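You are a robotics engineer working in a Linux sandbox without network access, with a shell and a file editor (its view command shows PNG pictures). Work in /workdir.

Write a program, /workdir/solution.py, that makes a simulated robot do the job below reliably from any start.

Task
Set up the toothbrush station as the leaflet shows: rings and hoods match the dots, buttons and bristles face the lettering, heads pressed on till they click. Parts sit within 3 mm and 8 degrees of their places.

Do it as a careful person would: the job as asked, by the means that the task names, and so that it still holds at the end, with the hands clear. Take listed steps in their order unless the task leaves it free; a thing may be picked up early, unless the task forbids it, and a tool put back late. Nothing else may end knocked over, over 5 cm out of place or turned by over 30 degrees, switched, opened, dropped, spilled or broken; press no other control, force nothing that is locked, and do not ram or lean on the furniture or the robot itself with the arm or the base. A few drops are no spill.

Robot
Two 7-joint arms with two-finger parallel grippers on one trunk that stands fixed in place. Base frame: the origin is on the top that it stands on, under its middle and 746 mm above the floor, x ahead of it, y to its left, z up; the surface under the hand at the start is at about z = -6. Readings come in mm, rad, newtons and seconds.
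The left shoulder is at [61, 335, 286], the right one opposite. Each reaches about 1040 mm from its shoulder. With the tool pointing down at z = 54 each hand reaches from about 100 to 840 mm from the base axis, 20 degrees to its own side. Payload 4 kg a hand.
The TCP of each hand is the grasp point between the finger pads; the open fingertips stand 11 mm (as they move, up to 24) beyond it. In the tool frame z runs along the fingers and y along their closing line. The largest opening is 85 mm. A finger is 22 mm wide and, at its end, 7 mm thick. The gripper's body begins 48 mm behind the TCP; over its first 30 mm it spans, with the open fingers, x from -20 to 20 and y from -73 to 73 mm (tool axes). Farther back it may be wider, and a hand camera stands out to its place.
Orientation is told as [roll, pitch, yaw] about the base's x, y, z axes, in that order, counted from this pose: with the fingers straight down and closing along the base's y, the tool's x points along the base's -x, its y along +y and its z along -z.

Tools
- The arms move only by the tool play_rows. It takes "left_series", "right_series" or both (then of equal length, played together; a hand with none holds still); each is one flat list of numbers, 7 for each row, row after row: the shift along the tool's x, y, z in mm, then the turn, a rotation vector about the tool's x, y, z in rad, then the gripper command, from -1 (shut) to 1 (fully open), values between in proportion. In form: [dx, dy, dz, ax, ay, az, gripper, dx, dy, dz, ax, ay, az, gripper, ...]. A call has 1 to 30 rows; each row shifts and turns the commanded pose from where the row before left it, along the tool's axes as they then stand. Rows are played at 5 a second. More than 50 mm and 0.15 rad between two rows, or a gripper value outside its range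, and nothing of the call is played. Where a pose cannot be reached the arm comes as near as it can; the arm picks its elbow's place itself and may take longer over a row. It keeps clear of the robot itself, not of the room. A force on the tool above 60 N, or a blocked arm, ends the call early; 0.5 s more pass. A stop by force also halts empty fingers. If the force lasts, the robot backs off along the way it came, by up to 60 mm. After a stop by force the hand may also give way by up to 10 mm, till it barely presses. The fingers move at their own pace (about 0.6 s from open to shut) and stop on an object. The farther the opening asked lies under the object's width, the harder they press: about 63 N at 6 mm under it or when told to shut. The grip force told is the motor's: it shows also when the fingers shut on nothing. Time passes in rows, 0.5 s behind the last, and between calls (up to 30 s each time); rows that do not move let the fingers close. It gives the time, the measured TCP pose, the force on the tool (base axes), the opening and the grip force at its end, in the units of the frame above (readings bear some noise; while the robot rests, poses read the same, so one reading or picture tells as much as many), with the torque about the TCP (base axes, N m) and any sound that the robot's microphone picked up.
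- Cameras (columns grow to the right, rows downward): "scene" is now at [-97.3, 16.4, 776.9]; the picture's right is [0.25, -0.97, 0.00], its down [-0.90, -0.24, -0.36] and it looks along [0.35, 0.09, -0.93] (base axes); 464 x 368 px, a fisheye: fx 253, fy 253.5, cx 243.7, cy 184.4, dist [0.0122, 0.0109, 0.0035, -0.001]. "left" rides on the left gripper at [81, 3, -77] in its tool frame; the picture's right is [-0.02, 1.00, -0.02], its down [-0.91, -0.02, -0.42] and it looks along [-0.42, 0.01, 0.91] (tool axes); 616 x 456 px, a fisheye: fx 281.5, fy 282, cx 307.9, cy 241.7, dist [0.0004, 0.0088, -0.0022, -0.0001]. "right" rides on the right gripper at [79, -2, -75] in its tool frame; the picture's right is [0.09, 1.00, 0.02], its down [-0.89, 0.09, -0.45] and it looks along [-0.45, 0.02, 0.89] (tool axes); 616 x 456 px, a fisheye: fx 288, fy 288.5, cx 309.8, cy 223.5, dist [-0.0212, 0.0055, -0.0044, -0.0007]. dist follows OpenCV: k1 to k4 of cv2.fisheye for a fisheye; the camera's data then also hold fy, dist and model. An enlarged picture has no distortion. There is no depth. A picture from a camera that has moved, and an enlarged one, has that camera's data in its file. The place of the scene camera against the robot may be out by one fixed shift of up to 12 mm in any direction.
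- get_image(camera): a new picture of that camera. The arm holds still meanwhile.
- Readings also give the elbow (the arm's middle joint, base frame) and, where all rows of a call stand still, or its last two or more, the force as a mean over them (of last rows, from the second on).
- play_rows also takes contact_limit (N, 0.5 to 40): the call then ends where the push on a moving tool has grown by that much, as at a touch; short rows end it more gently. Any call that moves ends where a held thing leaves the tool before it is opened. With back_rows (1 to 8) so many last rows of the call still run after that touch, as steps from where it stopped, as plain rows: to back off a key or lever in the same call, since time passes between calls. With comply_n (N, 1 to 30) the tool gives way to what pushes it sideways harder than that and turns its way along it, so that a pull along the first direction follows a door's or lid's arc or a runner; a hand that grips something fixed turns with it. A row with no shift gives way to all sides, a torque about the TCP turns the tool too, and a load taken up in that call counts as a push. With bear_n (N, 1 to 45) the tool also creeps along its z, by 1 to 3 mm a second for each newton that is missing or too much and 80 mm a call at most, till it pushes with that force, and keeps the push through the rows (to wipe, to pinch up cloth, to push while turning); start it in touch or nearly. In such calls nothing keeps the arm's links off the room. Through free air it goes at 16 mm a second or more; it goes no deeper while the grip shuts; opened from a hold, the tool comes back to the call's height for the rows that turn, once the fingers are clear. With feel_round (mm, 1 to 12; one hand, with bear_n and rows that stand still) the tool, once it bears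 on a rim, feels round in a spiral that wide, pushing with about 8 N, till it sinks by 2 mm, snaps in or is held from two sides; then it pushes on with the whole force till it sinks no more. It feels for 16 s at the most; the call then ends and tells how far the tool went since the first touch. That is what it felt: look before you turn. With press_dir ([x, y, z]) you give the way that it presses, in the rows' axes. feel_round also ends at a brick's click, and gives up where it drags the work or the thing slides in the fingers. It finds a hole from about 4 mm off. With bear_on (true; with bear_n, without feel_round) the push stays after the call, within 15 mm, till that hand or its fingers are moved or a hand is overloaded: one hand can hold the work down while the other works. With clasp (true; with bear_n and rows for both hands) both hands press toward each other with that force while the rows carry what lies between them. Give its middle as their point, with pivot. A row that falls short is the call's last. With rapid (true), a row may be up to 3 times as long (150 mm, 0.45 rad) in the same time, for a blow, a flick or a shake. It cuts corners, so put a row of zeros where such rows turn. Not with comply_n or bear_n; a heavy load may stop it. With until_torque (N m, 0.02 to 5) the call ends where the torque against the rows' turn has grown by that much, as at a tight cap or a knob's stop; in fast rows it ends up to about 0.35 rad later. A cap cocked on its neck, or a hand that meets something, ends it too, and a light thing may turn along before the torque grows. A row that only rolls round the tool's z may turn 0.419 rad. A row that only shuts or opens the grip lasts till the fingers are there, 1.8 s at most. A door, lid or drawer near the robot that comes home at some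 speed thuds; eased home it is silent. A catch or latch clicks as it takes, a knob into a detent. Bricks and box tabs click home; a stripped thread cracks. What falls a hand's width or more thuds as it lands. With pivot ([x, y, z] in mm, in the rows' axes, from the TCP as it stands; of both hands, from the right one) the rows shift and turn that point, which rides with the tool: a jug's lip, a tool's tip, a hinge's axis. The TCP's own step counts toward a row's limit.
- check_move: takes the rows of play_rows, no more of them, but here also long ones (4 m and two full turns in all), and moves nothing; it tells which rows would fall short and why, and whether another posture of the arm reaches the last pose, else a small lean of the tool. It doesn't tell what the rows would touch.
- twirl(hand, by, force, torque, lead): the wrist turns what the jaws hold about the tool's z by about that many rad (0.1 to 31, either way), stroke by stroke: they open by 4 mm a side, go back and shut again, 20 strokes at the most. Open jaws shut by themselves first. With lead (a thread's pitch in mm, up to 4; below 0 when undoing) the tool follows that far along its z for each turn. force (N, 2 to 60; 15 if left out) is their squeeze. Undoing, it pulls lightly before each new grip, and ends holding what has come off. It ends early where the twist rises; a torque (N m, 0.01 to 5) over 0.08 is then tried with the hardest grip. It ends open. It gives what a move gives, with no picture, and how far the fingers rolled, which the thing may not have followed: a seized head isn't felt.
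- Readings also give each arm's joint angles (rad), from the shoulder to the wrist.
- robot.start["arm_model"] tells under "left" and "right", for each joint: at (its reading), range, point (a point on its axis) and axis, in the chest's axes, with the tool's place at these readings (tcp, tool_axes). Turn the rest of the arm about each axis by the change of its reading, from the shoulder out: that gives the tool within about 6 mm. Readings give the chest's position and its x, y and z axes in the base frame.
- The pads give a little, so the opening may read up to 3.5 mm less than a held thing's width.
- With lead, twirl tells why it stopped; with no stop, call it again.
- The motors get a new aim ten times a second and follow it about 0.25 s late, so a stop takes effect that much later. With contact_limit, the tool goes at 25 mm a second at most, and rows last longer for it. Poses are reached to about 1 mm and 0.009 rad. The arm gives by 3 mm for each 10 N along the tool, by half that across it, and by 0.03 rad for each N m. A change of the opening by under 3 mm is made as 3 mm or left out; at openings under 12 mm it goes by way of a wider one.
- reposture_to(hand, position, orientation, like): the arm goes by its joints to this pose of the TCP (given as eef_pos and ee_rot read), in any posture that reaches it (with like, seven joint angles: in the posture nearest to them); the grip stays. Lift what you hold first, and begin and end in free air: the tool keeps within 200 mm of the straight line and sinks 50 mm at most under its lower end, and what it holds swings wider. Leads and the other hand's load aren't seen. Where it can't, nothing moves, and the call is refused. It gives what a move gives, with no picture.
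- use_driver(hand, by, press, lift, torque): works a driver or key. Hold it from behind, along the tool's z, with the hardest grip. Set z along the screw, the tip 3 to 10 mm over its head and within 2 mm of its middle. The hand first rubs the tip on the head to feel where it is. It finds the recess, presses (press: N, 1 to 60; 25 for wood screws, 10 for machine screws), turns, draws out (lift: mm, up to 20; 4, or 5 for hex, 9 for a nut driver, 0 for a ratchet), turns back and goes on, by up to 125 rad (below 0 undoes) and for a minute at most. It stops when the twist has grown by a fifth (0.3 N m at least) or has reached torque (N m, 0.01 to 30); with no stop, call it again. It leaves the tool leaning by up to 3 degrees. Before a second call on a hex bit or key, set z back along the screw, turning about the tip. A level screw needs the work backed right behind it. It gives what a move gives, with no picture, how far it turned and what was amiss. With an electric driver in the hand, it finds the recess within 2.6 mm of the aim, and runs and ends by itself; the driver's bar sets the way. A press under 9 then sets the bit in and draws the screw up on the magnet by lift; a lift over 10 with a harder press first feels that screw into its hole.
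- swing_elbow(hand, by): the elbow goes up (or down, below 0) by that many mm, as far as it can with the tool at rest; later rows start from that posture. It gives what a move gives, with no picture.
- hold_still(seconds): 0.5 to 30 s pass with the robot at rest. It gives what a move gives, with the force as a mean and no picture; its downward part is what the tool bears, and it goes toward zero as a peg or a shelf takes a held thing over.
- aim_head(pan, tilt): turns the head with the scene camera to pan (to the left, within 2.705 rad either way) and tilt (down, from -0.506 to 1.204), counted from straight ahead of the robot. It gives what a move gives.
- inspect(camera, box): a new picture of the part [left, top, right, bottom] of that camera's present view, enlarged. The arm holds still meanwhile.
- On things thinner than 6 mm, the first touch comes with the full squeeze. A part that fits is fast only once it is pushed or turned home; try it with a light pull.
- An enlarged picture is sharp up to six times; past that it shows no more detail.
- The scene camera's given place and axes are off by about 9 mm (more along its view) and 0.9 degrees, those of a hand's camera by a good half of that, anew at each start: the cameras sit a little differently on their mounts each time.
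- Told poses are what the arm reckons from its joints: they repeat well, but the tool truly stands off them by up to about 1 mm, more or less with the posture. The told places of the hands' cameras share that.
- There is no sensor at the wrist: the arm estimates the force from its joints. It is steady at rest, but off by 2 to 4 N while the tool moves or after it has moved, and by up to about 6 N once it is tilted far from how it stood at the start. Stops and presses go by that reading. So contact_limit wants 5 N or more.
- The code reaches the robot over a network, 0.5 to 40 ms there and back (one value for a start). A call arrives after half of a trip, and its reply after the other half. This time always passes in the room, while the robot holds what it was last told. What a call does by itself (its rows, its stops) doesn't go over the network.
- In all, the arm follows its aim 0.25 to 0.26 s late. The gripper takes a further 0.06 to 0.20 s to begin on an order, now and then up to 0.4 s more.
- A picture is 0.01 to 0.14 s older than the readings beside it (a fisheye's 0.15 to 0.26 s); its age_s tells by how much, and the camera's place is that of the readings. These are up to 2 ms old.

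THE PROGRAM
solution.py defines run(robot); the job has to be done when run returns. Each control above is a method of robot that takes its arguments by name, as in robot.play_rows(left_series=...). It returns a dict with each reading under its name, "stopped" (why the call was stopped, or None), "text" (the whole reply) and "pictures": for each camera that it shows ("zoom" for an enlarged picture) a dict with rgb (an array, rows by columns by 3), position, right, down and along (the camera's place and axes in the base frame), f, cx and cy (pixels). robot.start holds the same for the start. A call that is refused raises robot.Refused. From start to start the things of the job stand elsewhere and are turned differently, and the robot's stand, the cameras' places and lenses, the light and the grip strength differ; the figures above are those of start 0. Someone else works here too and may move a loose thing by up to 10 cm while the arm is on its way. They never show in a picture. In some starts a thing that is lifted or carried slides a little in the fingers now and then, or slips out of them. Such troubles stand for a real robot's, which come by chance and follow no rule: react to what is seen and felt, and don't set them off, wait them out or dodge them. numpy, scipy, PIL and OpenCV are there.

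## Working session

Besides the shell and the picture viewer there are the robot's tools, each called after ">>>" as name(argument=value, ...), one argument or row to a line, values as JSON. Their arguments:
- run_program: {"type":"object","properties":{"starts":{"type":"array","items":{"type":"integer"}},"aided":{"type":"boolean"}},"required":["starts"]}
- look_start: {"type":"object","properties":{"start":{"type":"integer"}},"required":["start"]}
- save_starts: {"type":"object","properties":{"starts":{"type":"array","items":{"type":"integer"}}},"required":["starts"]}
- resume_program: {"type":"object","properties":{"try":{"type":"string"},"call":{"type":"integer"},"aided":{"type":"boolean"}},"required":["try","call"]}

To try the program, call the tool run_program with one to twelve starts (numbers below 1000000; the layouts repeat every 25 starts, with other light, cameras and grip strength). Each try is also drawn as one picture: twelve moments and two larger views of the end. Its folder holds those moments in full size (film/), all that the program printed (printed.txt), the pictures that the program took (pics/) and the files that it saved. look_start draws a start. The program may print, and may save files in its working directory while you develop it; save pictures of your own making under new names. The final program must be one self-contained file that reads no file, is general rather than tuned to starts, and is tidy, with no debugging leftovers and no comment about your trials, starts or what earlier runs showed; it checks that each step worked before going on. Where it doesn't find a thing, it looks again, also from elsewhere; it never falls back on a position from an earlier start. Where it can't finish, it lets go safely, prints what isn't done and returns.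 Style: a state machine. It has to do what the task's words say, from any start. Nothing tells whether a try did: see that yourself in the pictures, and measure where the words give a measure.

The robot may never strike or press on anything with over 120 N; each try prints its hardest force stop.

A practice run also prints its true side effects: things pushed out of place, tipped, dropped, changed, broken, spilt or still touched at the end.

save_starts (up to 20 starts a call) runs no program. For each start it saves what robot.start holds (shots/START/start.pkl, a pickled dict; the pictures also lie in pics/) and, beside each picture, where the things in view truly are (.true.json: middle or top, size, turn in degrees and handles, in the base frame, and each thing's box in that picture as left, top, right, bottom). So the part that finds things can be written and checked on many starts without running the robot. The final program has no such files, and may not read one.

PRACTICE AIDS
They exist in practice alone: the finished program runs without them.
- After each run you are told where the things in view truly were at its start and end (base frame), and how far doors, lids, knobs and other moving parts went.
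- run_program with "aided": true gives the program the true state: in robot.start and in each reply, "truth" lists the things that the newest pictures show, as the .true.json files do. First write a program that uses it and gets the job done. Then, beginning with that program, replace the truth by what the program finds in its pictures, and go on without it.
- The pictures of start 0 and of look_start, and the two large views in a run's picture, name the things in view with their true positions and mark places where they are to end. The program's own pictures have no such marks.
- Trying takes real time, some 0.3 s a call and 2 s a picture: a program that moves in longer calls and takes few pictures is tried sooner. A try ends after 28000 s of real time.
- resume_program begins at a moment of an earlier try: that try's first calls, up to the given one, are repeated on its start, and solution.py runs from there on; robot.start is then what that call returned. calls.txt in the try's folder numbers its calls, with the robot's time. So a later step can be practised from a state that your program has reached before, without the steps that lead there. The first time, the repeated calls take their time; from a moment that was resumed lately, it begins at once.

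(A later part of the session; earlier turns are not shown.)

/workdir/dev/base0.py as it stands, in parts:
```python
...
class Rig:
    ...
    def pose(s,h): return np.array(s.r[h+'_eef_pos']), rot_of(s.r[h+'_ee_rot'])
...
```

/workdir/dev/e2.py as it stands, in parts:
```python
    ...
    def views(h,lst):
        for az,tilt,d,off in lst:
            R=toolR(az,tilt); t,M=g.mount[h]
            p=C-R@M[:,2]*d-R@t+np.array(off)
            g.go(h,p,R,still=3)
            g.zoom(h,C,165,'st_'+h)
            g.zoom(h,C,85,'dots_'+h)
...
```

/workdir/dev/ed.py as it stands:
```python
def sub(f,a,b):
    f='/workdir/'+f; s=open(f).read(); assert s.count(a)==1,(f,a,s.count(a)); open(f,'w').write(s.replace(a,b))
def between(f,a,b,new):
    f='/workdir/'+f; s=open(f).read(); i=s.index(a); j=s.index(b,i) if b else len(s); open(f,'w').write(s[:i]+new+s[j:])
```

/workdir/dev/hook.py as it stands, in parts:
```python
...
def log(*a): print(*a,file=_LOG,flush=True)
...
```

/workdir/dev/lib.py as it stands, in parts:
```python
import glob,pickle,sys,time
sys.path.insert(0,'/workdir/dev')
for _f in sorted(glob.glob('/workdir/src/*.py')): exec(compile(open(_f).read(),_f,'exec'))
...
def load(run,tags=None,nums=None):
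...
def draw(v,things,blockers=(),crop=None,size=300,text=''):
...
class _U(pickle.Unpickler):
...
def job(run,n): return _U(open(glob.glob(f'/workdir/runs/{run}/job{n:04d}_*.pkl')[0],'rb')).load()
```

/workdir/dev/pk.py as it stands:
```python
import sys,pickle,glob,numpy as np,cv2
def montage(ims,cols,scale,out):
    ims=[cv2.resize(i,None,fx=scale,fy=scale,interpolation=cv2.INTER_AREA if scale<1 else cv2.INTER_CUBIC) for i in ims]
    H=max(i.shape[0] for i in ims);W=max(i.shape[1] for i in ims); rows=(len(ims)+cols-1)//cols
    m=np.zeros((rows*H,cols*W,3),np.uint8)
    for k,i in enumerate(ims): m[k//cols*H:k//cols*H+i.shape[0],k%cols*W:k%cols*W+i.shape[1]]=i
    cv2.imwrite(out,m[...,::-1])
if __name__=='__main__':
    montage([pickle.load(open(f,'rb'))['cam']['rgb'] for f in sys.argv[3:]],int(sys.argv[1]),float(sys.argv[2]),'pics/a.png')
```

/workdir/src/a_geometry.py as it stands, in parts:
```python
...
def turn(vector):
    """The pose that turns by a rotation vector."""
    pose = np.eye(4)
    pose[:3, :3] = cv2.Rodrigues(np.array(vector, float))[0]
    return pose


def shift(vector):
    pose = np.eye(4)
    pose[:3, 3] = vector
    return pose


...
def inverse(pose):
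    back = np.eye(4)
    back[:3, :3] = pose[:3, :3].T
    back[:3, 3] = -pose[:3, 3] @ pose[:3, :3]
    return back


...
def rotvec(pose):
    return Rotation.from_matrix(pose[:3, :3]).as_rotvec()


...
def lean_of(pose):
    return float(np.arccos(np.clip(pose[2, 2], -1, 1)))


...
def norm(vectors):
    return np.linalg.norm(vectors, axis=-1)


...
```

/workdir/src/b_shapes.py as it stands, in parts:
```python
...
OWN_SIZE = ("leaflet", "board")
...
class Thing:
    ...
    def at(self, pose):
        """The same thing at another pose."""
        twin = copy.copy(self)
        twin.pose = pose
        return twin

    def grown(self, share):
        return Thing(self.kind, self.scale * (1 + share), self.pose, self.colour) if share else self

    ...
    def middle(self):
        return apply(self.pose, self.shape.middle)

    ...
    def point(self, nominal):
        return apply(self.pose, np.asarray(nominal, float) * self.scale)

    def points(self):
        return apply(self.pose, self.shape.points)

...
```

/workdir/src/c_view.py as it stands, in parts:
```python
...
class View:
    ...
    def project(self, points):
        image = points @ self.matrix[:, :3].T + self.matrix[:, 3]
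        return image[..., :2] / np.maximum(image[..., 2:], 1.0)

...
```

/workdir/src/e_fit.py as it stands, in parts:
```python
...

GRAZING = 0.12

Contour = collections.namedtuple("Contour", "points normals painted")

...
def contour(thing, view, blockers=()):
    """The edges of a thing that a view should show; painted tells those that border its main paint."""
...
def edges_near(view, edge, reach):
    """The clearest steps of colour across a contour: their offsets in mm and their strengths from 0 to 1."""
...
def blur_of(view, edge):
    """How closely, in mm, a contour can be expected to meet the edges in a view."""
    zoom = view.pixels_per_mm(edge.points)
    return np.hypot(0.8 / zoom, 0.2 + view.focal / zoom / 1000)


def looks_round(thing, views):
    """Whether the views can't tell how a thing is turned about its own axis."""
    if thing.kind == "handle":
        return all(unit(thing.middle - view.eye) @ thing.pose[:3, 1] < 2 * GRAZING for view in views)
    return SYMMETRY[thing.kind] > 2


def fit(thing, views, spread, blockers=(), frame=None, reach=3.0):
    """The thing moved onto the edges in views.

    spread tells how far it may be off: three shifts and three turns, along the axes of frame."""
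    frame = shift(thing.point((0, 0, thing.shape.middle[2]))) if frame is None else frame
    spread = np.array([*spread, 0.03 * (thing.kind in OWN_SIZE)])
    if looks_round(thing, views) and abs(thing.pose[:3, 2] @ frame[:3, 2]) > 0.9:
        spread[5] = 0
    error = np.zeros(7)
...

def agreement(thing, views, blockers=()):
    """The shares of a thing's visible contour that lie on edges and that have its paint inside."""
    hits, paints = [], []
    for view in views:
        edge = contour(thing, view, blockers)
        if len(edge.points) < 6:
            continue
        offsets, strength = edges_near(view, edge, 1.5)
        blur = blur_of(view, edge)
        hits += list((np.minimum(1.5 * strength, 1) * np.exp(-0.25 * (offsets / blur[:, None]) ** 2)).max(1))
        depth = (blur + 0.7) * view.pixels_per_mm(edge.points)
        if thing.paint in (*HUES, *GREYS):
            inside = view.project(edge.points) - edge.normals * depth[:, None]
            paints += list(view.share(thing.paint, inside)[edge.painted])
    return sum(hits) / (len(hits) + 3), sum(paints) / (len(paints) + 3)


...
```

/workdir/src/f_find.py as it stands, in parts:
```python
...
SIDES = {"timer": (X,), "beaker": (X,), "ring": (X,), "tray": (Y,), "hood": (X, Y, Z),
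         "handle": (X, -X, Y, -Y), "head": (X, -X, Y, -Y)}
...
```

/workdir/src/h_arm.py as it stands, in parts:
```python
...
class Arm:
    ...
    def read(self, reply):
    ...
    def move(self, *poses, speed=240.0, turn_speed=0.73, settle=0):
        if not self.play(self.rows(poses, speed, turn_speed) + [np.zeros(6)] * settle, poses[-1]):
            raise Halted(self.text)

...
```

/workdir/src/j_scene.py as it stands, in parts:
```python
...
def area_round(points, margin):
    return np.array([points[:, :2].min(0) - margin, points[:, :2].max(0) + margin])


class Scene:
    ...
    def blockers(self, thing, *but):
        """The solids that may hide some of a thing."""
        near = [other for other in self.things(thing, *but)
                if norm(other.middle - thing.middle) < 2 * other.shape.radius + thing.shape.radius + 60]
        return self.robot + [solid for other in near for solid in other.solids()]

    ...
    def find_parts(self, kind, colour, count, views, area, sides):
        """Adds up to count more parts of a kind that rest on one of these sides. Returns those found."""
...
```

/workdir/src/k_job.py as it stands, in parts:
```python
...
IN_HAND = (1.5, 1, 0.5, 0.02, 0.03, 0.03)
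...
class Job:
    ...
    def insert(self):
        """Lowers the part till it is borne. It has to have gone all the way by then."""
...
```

View /workdir/pics/a.png

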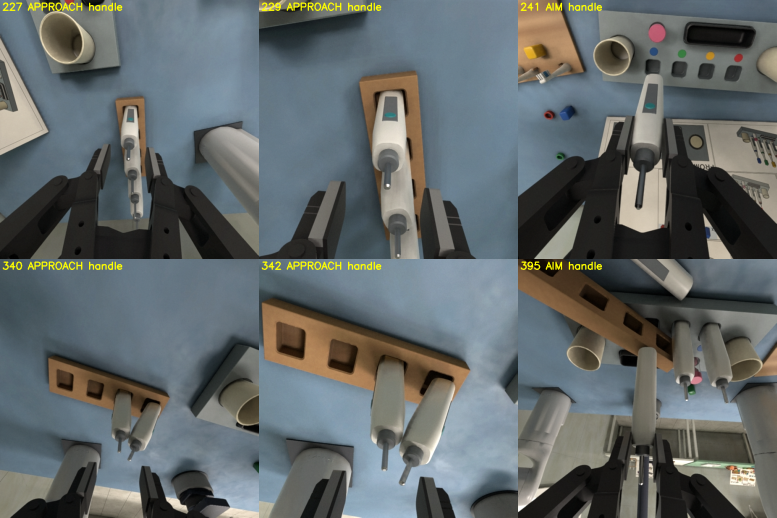

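```bash
cd /workdir && cp src/e_fit.py /tmp/e_fit_old.py && cat > /tmp/ed1.py <<'EOF'
import sys; sys.path.insert(0,'/workdir/dev')
from ed import *
between('src/e_fit.py','def fit(thing','def agreement','''def descend(errors, slopes, offsets, strength, blur, slack):
    """Moves each of many guessed errors to where it meets most edges. Returns the likeliest outcome."""
    for share in (1.0, 1.0, 0.8, 0.6, 0.5, 0.4, 0.3):
        gaps = offsets - (errors @ slopes.T)[..., None]
        weights = strength * np.exp(-0.5 * gaps ** 2 / ((share * slack) ** 2 + blur[:, None] ** 2))
        support = weights.sum(-1) + 0.15
        likelihood = 0.25 * np.log(support).sum(-1) - 0.5 * (errors ** 2).sum(-1)
        weights *= (0.25 / support / blur ** 2)[..., None]
        normal = (slopes.T * weights.sum(-1)[:, None]) @ slopes + np.eye(7)
        errors = np.linalg.solve(normal, ((weights * offsets).sum(-1) @ slopes)[..., None])[..., 0]
    return errors[likelihood.argmax()]


def fit(thing, views, spread, blockers=(), frame=None, reach=5.0):
    """The thing moved onto the edges in views.

    spread tells how far it may be off: three shifts and three turns, along the axes of frame."""
    frame = shift(thing.point((0, 0, thing.shape.middle[2]))) if frame is None else frame
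    spread = np.array([*spread, 0.03 * (thing.kind in OWN_SIZE)])
    if looks_round(thing, views) and abs(thing.pose[:3, 2] @ frame[:3, 2]) > 0.9:
        spread[5] = 0
    error = np.zeros(7)

    def moved():
        step = error * spread
        return thing.at(frame @ shift(step[:3]) @ turn(step[3:6]) @ inverse(frame) @ thing.pose).grown(step[6])

    for width, guesses in ((reach, 1.3 * SCATTER), (reach / 2, 0.6 * SCATTER[:12]), (1.5, SCATTER[:1])):
        columns = []
        for view in views:
            edge = contour(moved(), view, blockers)
            if len(edge.points) < 6:
                continue
            pixels = view.project(edge.points)
            across = (edge.normals @ view.matrix[:2, :3]
                      - (edge.normals * pixels).sum(1)[:, None] * view.matrix[2, :3]) / view.focal
            lever = np.cross(edge.points - frame[:3, 3], across)
            swell = ((edge.points - thing.pose[:3, 3]) * across).sum(1)
            slopes = np.column_stack([across @ frame[:3, :3], lever @ frame[:3, :3], swell]) * spread
            offsets, strength = edges_near(view, edge, width)
            columns.append((slopes, offsets + (slopes @ error)[:, None], strength, blur_of(view, edge)))
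        if not columns:
            break
        error = descend(error + guesses, *(np.concatenate(column) for column in zip(*columns)), width / 4)
    return moved()


''')
sub('src/e_fit.py','GRAZING = 0.12\n','GRAZING = 0.12\nSCATTER = np.vstack([np.zeros(7), np.random.default_rng(0).normal(size=(39, 7))])\n')
EOF
python /tmp/ed1.py
cat > dev/b1.py <<'EOF'
# bench: in-hand fit from perturbed starts
from lib import *
import os
new_fit=fit
g=dict(globals()); exec(open('/tmp/e_fit_old.py').read(),g); old_best=g['best_fit']
rng=np.random.default_rng(1)
for run in sys.argv[1:]:
    for v in load(run,['AIM']):
        f=glob.glob(f'/workdir/runs/{run}/job{v.number+1:04d}_*')+glob.glob(f'/workdir/runs/{run}/job{v.number:04d}_*')
        if not f: continue
        j=_U(open(f[0],'rb')).load() if False else job(run,int(f[0].split('job')[-1][:4]))
        part=j.move.part; B=j.scene.blockers(part); T=v.tool
        def go(bf,held):
            slid=[part.at(shift(Z*-d)@T@turn(Y*a)@held) for d in (0,3,6,10,14) for a in (0,-0.06,0.06,-0.14,0.14)] if bf is old_best else [part.at(shift(Z*-d)@T@turn(Y*a)@held) for d in (0,5,11) for a in (0,-0.1,0.1)]
            return bf(slid,[v],IN_HAND,B,T)
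        H=inverse(j.move.grasp)
        t=time.time(); ref=go(best_fit,H); t=time.time()-t; H1=inverse(T)@ref.pose
        out=[]
        for bf in (old_best,best_fit):
            r=np.random.default_rng(1); e=[]
            for k in range(6):
                P=shift(r.normal(size=3)*(1.5,1.2,0.5)-Z*(k>2)*r.uniform(0,12))@turn(r.normal(size=3)*(0.025,0.03+0.05*(k>2),0.03))
                s=go(bf,P@H1); e.append(norm((s.pose-ref.pose)[:2,3]))
            out.append(np.round(e,1))
        print(run[:3],v.number,part,'%.2fs'%t,(H1-H)[:3,3],np.degrees(rotvec(H1@inverse(H))),np.array(agreement(ref,[v],B)),*out,flush=True)
EOF
python dev/b1.py 023_start28 021_start28 022_start28
```

```text
023 128 timer 0.18s [ 0.22 -1.09 -0.21] [-0.46  0.38  0.  ] [0.94 0.71] [0.  0.  0.1 0.4 0.2 0.6] [0.  0.  0.1 0.1 0.5 0.5]
023 144 tray 0.15s [-0.01 -2.18 -0.3 ] [ 0.99  1.09 -0.16] [0.83 0.94] [0.4 0.3 0.1 1.1 0.3 0.6] [0.4 0.3 0.1 0.9 0.9 0.7]
023 175 beaker 0.16s [-0.76 -1.09  0.01] [-0.24  0.09 -0.  ] [0.92 0.64] [0.  0.  0.1 0.3 0.1 0.2] [0.  0.  0.1 0.2 0.3 0.2]
023 210 beaker 0.12s [-3.13 -0.85 -1.64] [ 0.24  0.89 -0.45] [0.53 0.75] [0.2 0.2 0.2 0.9 1.3 0.7] [0.2 0.2 0.2 0.8 0.8 0.7]
023 241 handle 0.17s [-0.92  2.31 -0.08] [-2.5   0.62 -1.12] [0.76 0.92] [0.3 0.1 0.2 0.8 0.4 3.1] [0.3 0.1 0.3 0.3 0.6 3.2]
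023 245 handle 0.16s [-0.63  2.57 -0.08] [-2.58  0.78 -1.61] [0.75 0.91] [0.3 0.2 0.3 0.6 0.6 3.6] [0.4 0.1 0.2 0.8 0.4 3.5]
023 249 handle 0.17s [-0.5   2.66 -0.09] [-2.54  0.78 -1.44] [0.73 0.86] [0.3 0.1 0.2 0.6 0.2 3.6] [0.3 0.1 0.2 0.8 0.5 3.6]
023 253 handle 0.17s [-0.41  2.58 -0.04] [-2.56  0.78 -1.78] [0.75 0.88] [0.2 0.2 0.3 0.7 0.6 3.5] [0.2 0.1 0.3 0.4 0.5 3.4]
023 257 handle 0.16s [ 0.21  2.91 -0.11] [-2.63  1.18 -1.59] [0.73 0.9 ] [0.4 0.2 0.4 0.8 0.3 3.6] [0.4 0.2 0.4 0.9 0.5 3.5]
023 261 handle 0.16s [ 0.13  2.55 -0.17] [-2.6   1.19 -1.47] [0.75 0.9 ] [0.5 0.2 0.4 0.7 0.5 3.5] [0.5 0.2 0.4 1.1 0.6 3.6]
023 268 handle 0.18s [ 1.87  2.26 -0.36] [-2.41  2.14  0.99] [0.73 0.93] [0.3 0.1 0.2 0.5 0.9 4. ] [0.4 0.2 0.3 0.4 0.9 4.1]
023 311 handle 0.13s [-0.08 -2.27  0.25] [ 0.68 -0.37 -0.  ] [0.77 0.8 ] [0.  0.1 0.3 0.3 7.1 0.7] [0.  0.2 0.2 0.2 7.  1. ]
023 331 handle 0.13s [-0.06 -0.84 -0.13] [-0.53  0.24 -0.  ] [0.87 0.93] [0.1 0.1 0.1 0.3 0.3 1.2] [0.1 0.1 0.1 0.2 2.2 0.7]
023 405 handle 0.11s [ 0.49 -5.03 -0.8 ] [ 1.02  0.74 -1.84] [0.87 0.92] [0.2 0.2 0.1 0.5 0.3 0.1] [0.2 0.2 0.1 0.9 0.5 0.7]
023 437 handle 0.12s [ 9.05 -8.02 -2.16] [3.56 4.14 0.  ] [0.67 0.67] [0.3 0.2 0.2 4.8 4.  0.1] [0.3 0.2 0.2 0.8 0.7 0.1]
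023 576 blue ring 0.11s [ 1.65 -1.02  0.37] [ 0.25  0.09 -0.  ] [0.91 0.52] [0.3 0.4 0.3 2.3 0.1 1.3] [0.3 0.4 0.3 0.4 3.  2.4]
023 594 green ring 0.11s [-1.29 -0.79 -0.24] [ 0.16 -1.79 -0.  ] [0.92 0.89] [0.1 0.2 0.1 0.6 0.3 0.7] [0.1 0.2 0.1 0.2 1.2 0.7]
023 622 head 0.13s [ 0.92 -0.36  0.18] [-0.8   0.28  0.34] [0.89 0.8 ] [0.  0.1 0.1 0.3 0.1 0.3] [0.1 0.1 0.1 0.1 0.6 0.5]
023 649 head 0.14s [ 0.9  -0.54 -0.14] [-0.59  0.84  0.38] [0.89 0.79] [0.  0.1 0.1 0.6 2.1 0.4] [0.  0.1 0.  0.1 0.8 0.4]
023 685 blue hood 0.08s [ 0.17 -0.85  0.15] [-0.11 -0.19  0.15] [0.91 0.58] [0.2 0.2 0.2 0.5 0.2 0.4] [0.2 0.2 0.2 0.4 0.9 0.4]
023 705 green hood 0.08s [-1.1  -1.47  0.03] [ 0.03 -0.6   0.12] [0.93 0.93] [0.2 0.2 0.3 0.5 0.2 0.6] [0.2 0.2 0.3 0.6 0.9 0.6]
021 121 timer 0.19s [ 0.66 -0.33 -0.11] [-0.37  0.26 -0.  ] [0.94 0.68] [0.  0.  0.  0.3 0.2 0.4] [0.  0.  0.  0.1 0.5 0.5]
021 137 tray 0.15s [-0.4  -1.08 -0.6 ] [ 0.9   0.83 -0.04] [0.81 0.95] [0.5 0.4 0.2 1.2 0.4 1. ] [0.5 0.4 0.1 0.9 0.9 0.9]
021 153 beaker 0.13s [ 0.85 -0.98  0.17] [0.21 0.12 0.  ] [0.91 0.69] [0.1 0.  0.1 0.2 0.  0.2] [0.  0.1 0.1 0.1 0.2 0.2]
021 173 beaker 0.14s [-0.38 -0.66 -0.87] [-0.4   0.31  0.  ] [0.87 0.73] [0.1 0.1 0.1 0.5 0.3 0.5] [0.1 0.1 0.1 0.3 0.6 0.5]
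021 198 handle 0.14s [-0.09 -4.14 -0.07] [2.25 0.37 0.  ] [0.85 0.74] [0.1 0.1 0.  0.4 0.2 6.7] [0.1 0.1 0.1 0.2 0.6 6.7]
021 221 handle 0.13s [-1.21 -3.58 -0.23] [ 1.63  0.24 -0.  ] [0.83 0.78] [0.1 0.1 0.  0.2 0.3 0.3] [0.1 0.1 0.  0.1 0.6 0.5]
021 241 handle 0.13s [0.27 0.42 0.15] [-0.68  0.08  0.  ] [0.88 0.84] [0.4 1.3 0.3 2.  1.  1. ] [0.3 1.3 0.3 1.2 3.2 1.6]
021 245 handle 0.13s [-0.63  0.38  0.15] [-0.63 -0.07 -0.  ] [0.89 0.89] [0.7 1.3 0.4 0.7 0.7 1.4] [0.7 1.3 0.3 0.9 3.6 1.6]
021 249 handle 0.14s [-0.72  0.38  0.16] [-0.68 -0.06  0.  ] [0.88 0.88] [0.5 1.1 0.3 0.5 0.8 2.6] [0.5 1.2 0.3 0.8 3.4 1.6]
021 272 handle 0.16s [-1.86 -0.25  0.64] [-0.3  -0.93 -0.  ] [0.85 0.75] [0.1 0.2 0.2 0.2 6.4 0.6] [0.1 0.2 0.3 0.2 6.4 5.7]
021 294 blue ring 0.12s [ 0.98 -0.99  0.42] [0.27 0.14 0.  ] [0.89 0.77] [0.3 0.4 0.4 2.3 0.1 1.3] [0.3 0.4 0.4 0.4 3.1 2.4]
021 298 blue ring 0.12s [-1.47 -0.36  4.51] [0.13 2.95 0.01] [0.9 0.8] [0.1 0.1 0.1 0.7 0.4 0.7] [0.1 0.1 0.  0.2 1.2 0.8]
021 316 green ring 0.12s [-3.35 -0.43 -0.71] [-0.03 -2.76  0.  ] [0.88 0.53] [0.2 0.1 0.2 0.8 2.5 1. ] [0.2 0.1 0.2 0.3 1.4 1. ]
021 332 yellow ring 0.13s [-0.54 -0.69 -0.17] [ 0.01 -0.68  0.  ] [0.94 0.36] [0.1 0.1 0.1 0.6 0.4 0.7] [0.1 0.1 0.1 0.2 1.2 0.7]
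021 348 red ring 0.12s [-0.59 -0.74 -0.02] [ 0.11 -1.4  -0.  ] [0.93 0.82] [0.2 0.3 0.2 0.5 0.2 0.5] [0.2 0.3 0.2 0.3 1.1 0.5]
021 368 head 0.12s [ 0.74 -0.63  0.09] [-0.39  0.54  0.23] [0.9  0.86] [0.1 0.1 0.1 0.4 0.2 0.1] [0.1 0.1 0.1 0.1 0.6 0.5]
022 368 head 0.13s [-0.45 -0.28 -0.15] [-0.67  0.96  0.18] [0.88 0.86] [0.  0.  0.1 0.4 0.2 0.5] [0.  0.  0.1 0.2 0.7 0.6]
022 396 head 0.13s [0.71 0.04 0.  ] [-0.83  0.7   0.34] [0.87 0.79] [0.1 0.2 0.1 0.6 1.6 0.4] [0.1 0.2 0.1 0.1 3.6 0.4]
022 421 head 0.15s [-0.6  -1.18  0.17] [-0.25 -0.05  0.61] [0.74 0.83] [0.1 0.2 0.1 0.3 2.1 0.9] [ 0.1  0.2  0.1  0.2 15.5  1.6]
022 425 head 0.15s [-0.12 -0.85 -0.01] [-0.18  0.26  0.8 ] [0.83 0.82] [0.1 0.1 0.1 0.5 2.9 0.6] [0.1 0.1 0.1 0.2 4.1 0.6]
022 452 head 0.15s [ 0.31  0.11 -0.25] [-0.85  0.93  0.26] [0.89 0.79] [0.  0.1 0.  0.6 1.6 0.5] [0.  0.1 0.1 0.2 4.7 0.5]
022 477 blue hood 0.09s [ 0.02 -0.7  -0.09] [0.11 0.6  0.13] [0.91 0.49] [0.2 0.1 0.1 1.2 0.4 0.6] [0.2 0.1 0.1 0.5 1.3 0.6]
022 497 green hood 0.11s [ 0.75 -1.02  0.55] [-0.08 -1.68  0.04] [0.9  0.93] [0.3 0.4 0.4 0.4 0.1 0.3] [0.3 0.4 0.4 0.6 2.6 0.3]
022 519 yellow hood 0.09s [ 0.62 -1.04 -0.05] [0.04 0.25 0.14] [0.91 0.78] [0.2 0.3 0.1 0.4 0.7 0.3] [0.2 0.3 0.1 0.4 1.9 0.3]
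```

```bash
cd /workdir && sed -n 1,60p runs/023_start28/log.txt | grep -v '   err' | grep -v 'look #' | cut -c1-200; grep -n 'REFUSED' runs/023_start25/log.txt | head -3 | cut -c1-400; grep -E '^( \*|==|!!|wall)|REFUSED' runs/023_start28/log.txt | cut -c1-200 | sed -n '91,200p' | grep -v track
```

```text
>> PREPARE #0
   #1 2.9 play 9  l [319.7, 329.3, 349.3] [0.0, 0.0, -0.002] F [1.2, -0.6, -0.1] Tz 0.19 o 85.1 0.1 q [0.5, -0.1, 0.4, 1.8, 0.1, 1.4, 3.1]  
   #2 4.2 play 4  r [319.6, -329.9, 349.6] [-0.002, -0.007, 0.0] F [0.2, -0.5, 0.2] Tz -0.01 o 85.1 0.0 q [-1.4, 0.6, -2.1, 1.8, 0.5, 1.6, 2.4]  
   #3 5.3 aim_ 0 {'pan': 0.0, 'tilt': 1.05} r [319.5, -329.9, 349.8] [-0.004, 0.0, 0.0] F [0.9, 0.3, 0.3] Tz -0.02 o 85.1 0.0 q [-1.4, 0.6, -2.0, 1.8, 0.5, 1.6, 2.4]  
   #4 6.0 play 1  l [320.3, 330.1, 329.8] [0.002, 0.0, 0.0] F [-0.5, 0.0, 1.7] Tz 0.29 o 85.1 0.1 q [0.5, -0.1, 0.4, 1.9, 0.1, 1.4, 3.1]  
   #5 14.5 repo 0  l [259.8, 399.5, 350.2] [0.004, 0.002, 3.14] F [2.1, 0.6, -1.1] Tz 0.1 o 85.1 0.1 q [-0.3, -0.2, 0.0, 1.9, 0.0, 1.5, 0.3]  
>> SURVEY #5
   #6 15.3 play 1  r [319.6, -330.4, 329.9] [-0.004, 0.002, 0.0] F [0.9, -0.2, 1.6] Tz 0.0 o 85.1 0.1 q [-1.3, 0.6, -2.0, 1.9, 0.5, 1.5, 2.4]  
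   #7 21.9 repo 0  r [259.7, -399.5, 349.6] [-0.002, -0.002, 3.14] F [0.3, 0.4, 0.6] Tz 0.06 o 85.1 0.1 q [-0.3, -0.2, 0.0, 1.9, 0.0, 1.5, 0.3]  
   #8 22.6 play 1  l [259.8, 399.8, 333.1] [0.004, 0.0, 3.14] F [0.5, -0.5, 0.7] Tz 0.11 o 85.1 0.1 q [-0.3, -0.2, 0.0, 2.0, 0.0, 1.4, 0.3]  
   #9 29.3 repo 0  l [176.0, 434.0, 333.0] [-0.004, 0.419, -1.576] F [0.8, 0.6, 0.7] Tz 0.26 o 85.1 0.1 q [0.1, -0.5, -0.0, 2.2, 0.4, 1.5, -1.8]  
   #10 30.4 play 3  l [176.1, 434.0, 333.0] [-0.004, 0.419, -1.576] F [1.0, 0.7, 0.8] Tz 0.28 o 85.1 0.1 q [0.1, -0.5, -0.0, 2.2, 0.4, 1.5, -1.8]  
   #17 31.4 play 1  l [176.1, 434.0, 333.0] [-0.004, 0.419, -1.576] F [0.9, 0.8, 0.8] Tz 0.27 o 85.1 0.0 q [0.1, -0.5, -0.0, 2.2, 0.4, 1.5, -1.8]  
   #18 38.4 repo 0  l [404.4, 404.8, 333.1] [0.003, 0.417, -3.141] F [-0.4, 1.3, -0.4] Tz 0.08 o 85.1 0.0 q [-0.3, -0.2, 0.0, 2.0, -0.2, 0.9, 0.4]  
   #19 39.5 play 3  l [404.2, 404.8, 333.1] [0.003, 0.417, -3.141] F [-0.7, 1.0, -0.6] Tz 0.09 o 85.1 0.0 q [-0.3, -0.2, 0.0, 2.0, -0.2, 0.9, 0.4]  
   #25 40.4 play 1  l [404.2, 404.8, 333.1] [0.003, 0.417, -3.141] F [-0.4, 1.1, -0.4] Tz 0.09 o 85.1 0.0 q [-0.3, -0.2, 0.0, 2.0, -0.2, 0.9, 0.4]  
   #26 45.0 repo 0  l [383.6, 124.4, 333.2] [-0.005, 0.417, 3.135] F [0.9, 3.3, -0.2] Tz -0.1 o 85.1 0.0 q [0.6, -0.0, -0.2, 1.9, 0.3, 1.0, -0.9]  
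   #27 46.1 play 3  l [383.8, 124.7, 333.3] [-0.004, 0.417, 3.136] F [0.8, 3.1, 0.0] Tz -0.09 o 85.1 0.0 q [0.6, -0.0, -0.2, 1.9, 0.3, 1.0, -0.9]  
   #35 47.0 play 1  l [383.8, 124.7, 333.2] [-0.004, 0.417, 3.136] F [1.1, 3.0, 0.0] Tz -0.08 o 85.1 0.0 q [0.6, -0.0, -0.2, 1.9, 0.3, 1.0, -0.9]  
   #36 53.6 repo 0  l [164.5, 136.1, 332.9] [0.002, 0.417, 1.576] F [1.4, -0.2, -0.1] Tz 0.07 o 85.1 0.0 q [0.6, -0.5, 0.0, 2.2, -0.4, 1.2, 1.1]  
   #37 54.7 play 3  l [164.4, 136.0, 332.8] [0.002, 0.417, 1.574] F [0.7, 0.4, 0.2] Tz 0.04 o 85.1 0.0 q [0.6, -0.5, 0.0, 2.2, -0.4, 1.2, 1.1]  
   #43 55.7 play 1  l [164.8, 136.0, 330.1] [0.002, 0.417, 1.576] F [0.7, 0.0, 1.5] Tz 0.14 o 85.1 0.0 q [0.6, -0.5, 0.0, 2.2, -0.4, 1.2, 1.1]  
   #44 56.4 play 1  l [164.7, 136.0, 330.1] [0.002, 0.417, 1.574] F [0.6, -0.1, 1.3] Tz 0.14 o 85.1 0.0 q [0.6, -0.5, 0.0, 2.2, -0.4, 1.2, 1.1]  
   #45 59.0 repo 0  l [233.9, -69.6, 330.2] [0.003, 0.098, 0.545] F [0.3, 0.6, 0.1] Tz 0.28 o 85.1 0.0 q [1.1, 0.3, 0.0, 1.4, -0.1, 1.4, 1.5]  
   #46 60.3 play 4  l [234.1, -69.9, 249.6] [0.002, 0.098, 0.545] F [1.4, 0.0, 0.0] Tz 0.2 o 85.1 0.1 q [1.1, 0.4, -0.0, 1.6, -0.1, 1.2, 1.5]  
80:   REFUSED reposture_to it found no way there; nothing moved
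82:   REFUSED reposture_to it found no way there; nothing moved
84:   REFUSED reposture_to it found no way there; nothing moved
 * insert handle [ 0.17  0.39 -9.73] RELEASE clicks 0
!! verify -> SEARCH #442 handle ['handle']
!! missing {('handle', None): 1}
!! search -> SURVEY #457 handle []
!! missing {('handle', None): 1}
 * inspect handle OK [1.4  0.37 0.89] 0.4° lean 0.7° [0.79 0.92]  TRUTH-err [ 1.5 -1.2  0.6] 1.1° tilt 0
 * inspect handle BAD !! [ 1.05 -0.39  0.67] -5.2° lean 1.3° [0.81 0.81]  TRUTH-err [ 1.6 -1.1  0.4] -3.5° tilt 0
== #539 handle  right cost 1.7 tilt 0.02 0.00 w 27.0 41 grasp [ -0.     0.   113.18] (295.3 -86.1 9.6 | -104.5° lean 1.3°) cpu 0.1
 * insert handle [-0.18  0.77  0.28] RELEASE clicks 0
 * inspect handle OK [ 1.26 -0.39  1.  ] 1.9° lean 0.9° [0.77 0.8 ]  TRUTH-err [ 0.9 -1.1  0.7] -1.4° tilt 0
== #561 blue ring  right cost 5.4 tilt 0.00 0.00 w 19.9 34 grasp [ 0.    0.   26.16] (321.9 -556.3 -2.3 | 0.0° lean 0.0°) cpu 0.9
 * aim blue ring foot [ 1.09 -1.05  0.38] rot [0.27 0.02 0.  ] [0.9  0.52]  TRUTH-err [-1.1  1.   1.6] 0.0° tilt 0 goal [-0.54  1.24  0.83]
 * insert blue ring [0.83 0.47 0.86] RELEASE clicks 0
== #581 green ring  right cost 5.9 tilt 0.00 0.00 w 19.9 34 grasp [ 0.    0.   26.16] (514.0 -394.5 -2.8 | 0.0° lean 0.0°) cpu 1.0
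 * aim green ring foot [-0.45 -0.82 -0.14] rot [ 0.18 -1.48  0.  ] [0.93 0.88]  TRUTH-err [-0.6 -1.8 -0.4] 0.0° tilt 0 goal [-0.42 -0.38  0.89]
 * insert green ring [ 0.72  1.31 -1.63] RELEASE clicks 0
 * inspect blue ring OK [ 0.65  0.06 -0.07] 0.0° lean 0.1° [0.94 0.94]  TRUTH-err [ 0.7 -0.5 -0.1] 0.0° tilt 0
 * inspect green ring OK [ 0.67 -0.14  0.01] -0.0° lean 0.1° [0.95 0.94]  TRUTH-err [ 0.3 -0.9 -0. ] 0.0° tilt 0
== #607 head  right cost 2.2 tilt 0.00 0.00 w 10.7 25 grasp [ 0.    0.   71.84] (286.4 -441.0 7.2 | -98.7° lean 0.0°) cpu 0.6
 * aim head foot [ 0.4  -0.36  0.08] rot [-0.77  0.65  0.33] [0.87 0.8 ]  goal [0.51 1.14 0.89]
 * insert head [-0.42 -0.26  4.63] PRESS clicks 0
 * press head [-0.02 -0.16 -1.47] RELEASE clicks 1
== #634 head  right cost 3.5 tilt 0.25 0.25 w 10.7 25 grasp [ 0.    3.29 71.43] (276.5 -294.0 7.2 | -71.3° lean 0.0°) cpu 0.8
 * aim head foot [ 0.41 -0.55  0.02] rot [-0.59  0.41  0.34] [0.88 0.79]  goal [ 0.81 -0.06  0.98]
 * insert head [0.13 0.05 5.32] PRESS clicks 0
 * press head [-0.07 -0.55 -0.98] RELEASE clicks 1
 * inspect head OK [ 0.64  0.58 -0.3 ] 0.2° lean 0.4° [0.9  0.93] 
 * inspect head OK [ 0.25 -0.11 -0.38] -0.1° lean 0.6° [0.89 0.94] 
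== #670 blue hood  right cost 1.9 tilt 0.00 0.00 w 17.9 32 grasp [ 0.    0.   29.02] (376.6 -324.9 -1.6 | 98.2° lean 0.0°) cpu 0.5
 * aim blue hood foot [-0.05 -0.9   0.09] rot [-0.03 -0.11  0.12] [0.91 0.57]  TRUTH-err [ 0.1 -0.1  0.1] -0.4° tilt 0 goal [-0.19  1.35 -0.3 ]
 * insert blue hood [ 0.52  0.56 -0.06] RELEASE clicks 0
== #690 green hood  left cost 2.3 tilt 0.00 0.00 w 20.9 35 grasp [ 0.    0.   28.92] (108.6 -139.8 -2.3 | 118.9° lean 0.0°) cpu 0.5
 * aim green hood foot [-0.98 -1.43 -0.01] rot [ 0.04 -0.37  0.14] [0.93 0.93]  TRUTH-err [ 1.4  0.6 -0.5] -0.6° tilt 0 goal [ 1.21  1.   -0.35]
 * insert green hood [ 1.19 -0.55 -0.33] RELEASE clicks 0
 * inspect blue hood OK [ 1.14  0.57 -0.29] -0.2° lean 0.6° [0.97 0.66]  TRUTH-err [ 0.3 -1.4  0.3] -0.5° tilt 0
 * inspect green hood OK [ 0.71 -0.84 -0.14] 0.6° lean 0.4° [0.96 0.85]  TRUTH-err [ 0.4 -0.9  0.5] 0.3° tilt 0
wall 880.0964992046356 cpu 99.315336287
```

```bash
cd /workdir && cat > dev/b2.py <<'EOF'
from lib import *
run='023_start28'
j=job(run,269); V=load(run,nums=[278,283,288,293]); S=j.scene
p=j.move.part; S.parts.remove(p)
t=time.time(); F=S.find_parts('handle',None,1,V,area_round(p.middle[None],170),(-Z,*SIDES['handle'])); print(time.time()-t)
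print([t for t in V[0].truth if 'handle' in t['name'] and t['tilt']>5])
ims=[]
for r,th in S.rated[:6]:
    B=S.blockers(th,*F); a=agreement(th,V,B); t=time.time()
    l=th
    for k in range(2): l=fit(l,V,(5,5,3,0.15,0.15,0.2),B,reach=12)
    print('%.2f'%r,th.middle,np.degrees(lean_of(th.pose)),np.array(a),'->',l.middle,np.degrees(lean_of(l.pose)),np.array(agreement(l,V,B)),time.time()-t)
    ims+=[draw(v,[l],B,crop=l.points(),size=190) for v in V]
montage(ims,4,1,'/workdir/pics/a.png')
EOF
python dev/b2.py
```

```text
5.053950071334839
[{'name': 'toothbrush handle', 'centre': [244.0, 209.0, 88.0], 'size': [24.0, 27.0, 150.0], 'yaw': 0.0, 'tilt': 19, 'foot_top_z': [13.0, 164.0]}]
0.45 [328.4   47.13  41.25] 90.11574889205615 [0.29 0.61] -> [329.65  43.03  32.69] 105.8263489961482 [0.36 0.63] 0.05842161178588867
0.42 [328.21  47.13  41.31] 90.11574889205615 [0.27 0.62] -> [327.19  47.84  46.39] 88.5887613432112 [0.25 0.59] 0.07527875900268555
0.41 [327.28  36.37  42.85] 90.0 [0.24 0.65] -> [327.7   38.96  39.99] 104.59968544331153 [0.35 0.62] 0.061496734619140625
0.41 [245.13 216.66  32.96] 90.11574889205615 [0.24 0.6 ] -> [243.49 215.36  34.23] 114.90786439411801 [0.38 0.66] 0.06744909286499023
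0.41 [244.87 216.61  32.93] 90.11574889205615 [0.24 0.61] -> [243.45 215.42  33.85] 114.54711097388213 [0.41 0.66] 0.06066489219665527
0.39 [252.95  91.24 104.26] 0.0 [0.25 0.64] -> [253.41  89.88 102.26] 3.053861419149191 [0.29 0.61] 0.0700979232788086
```

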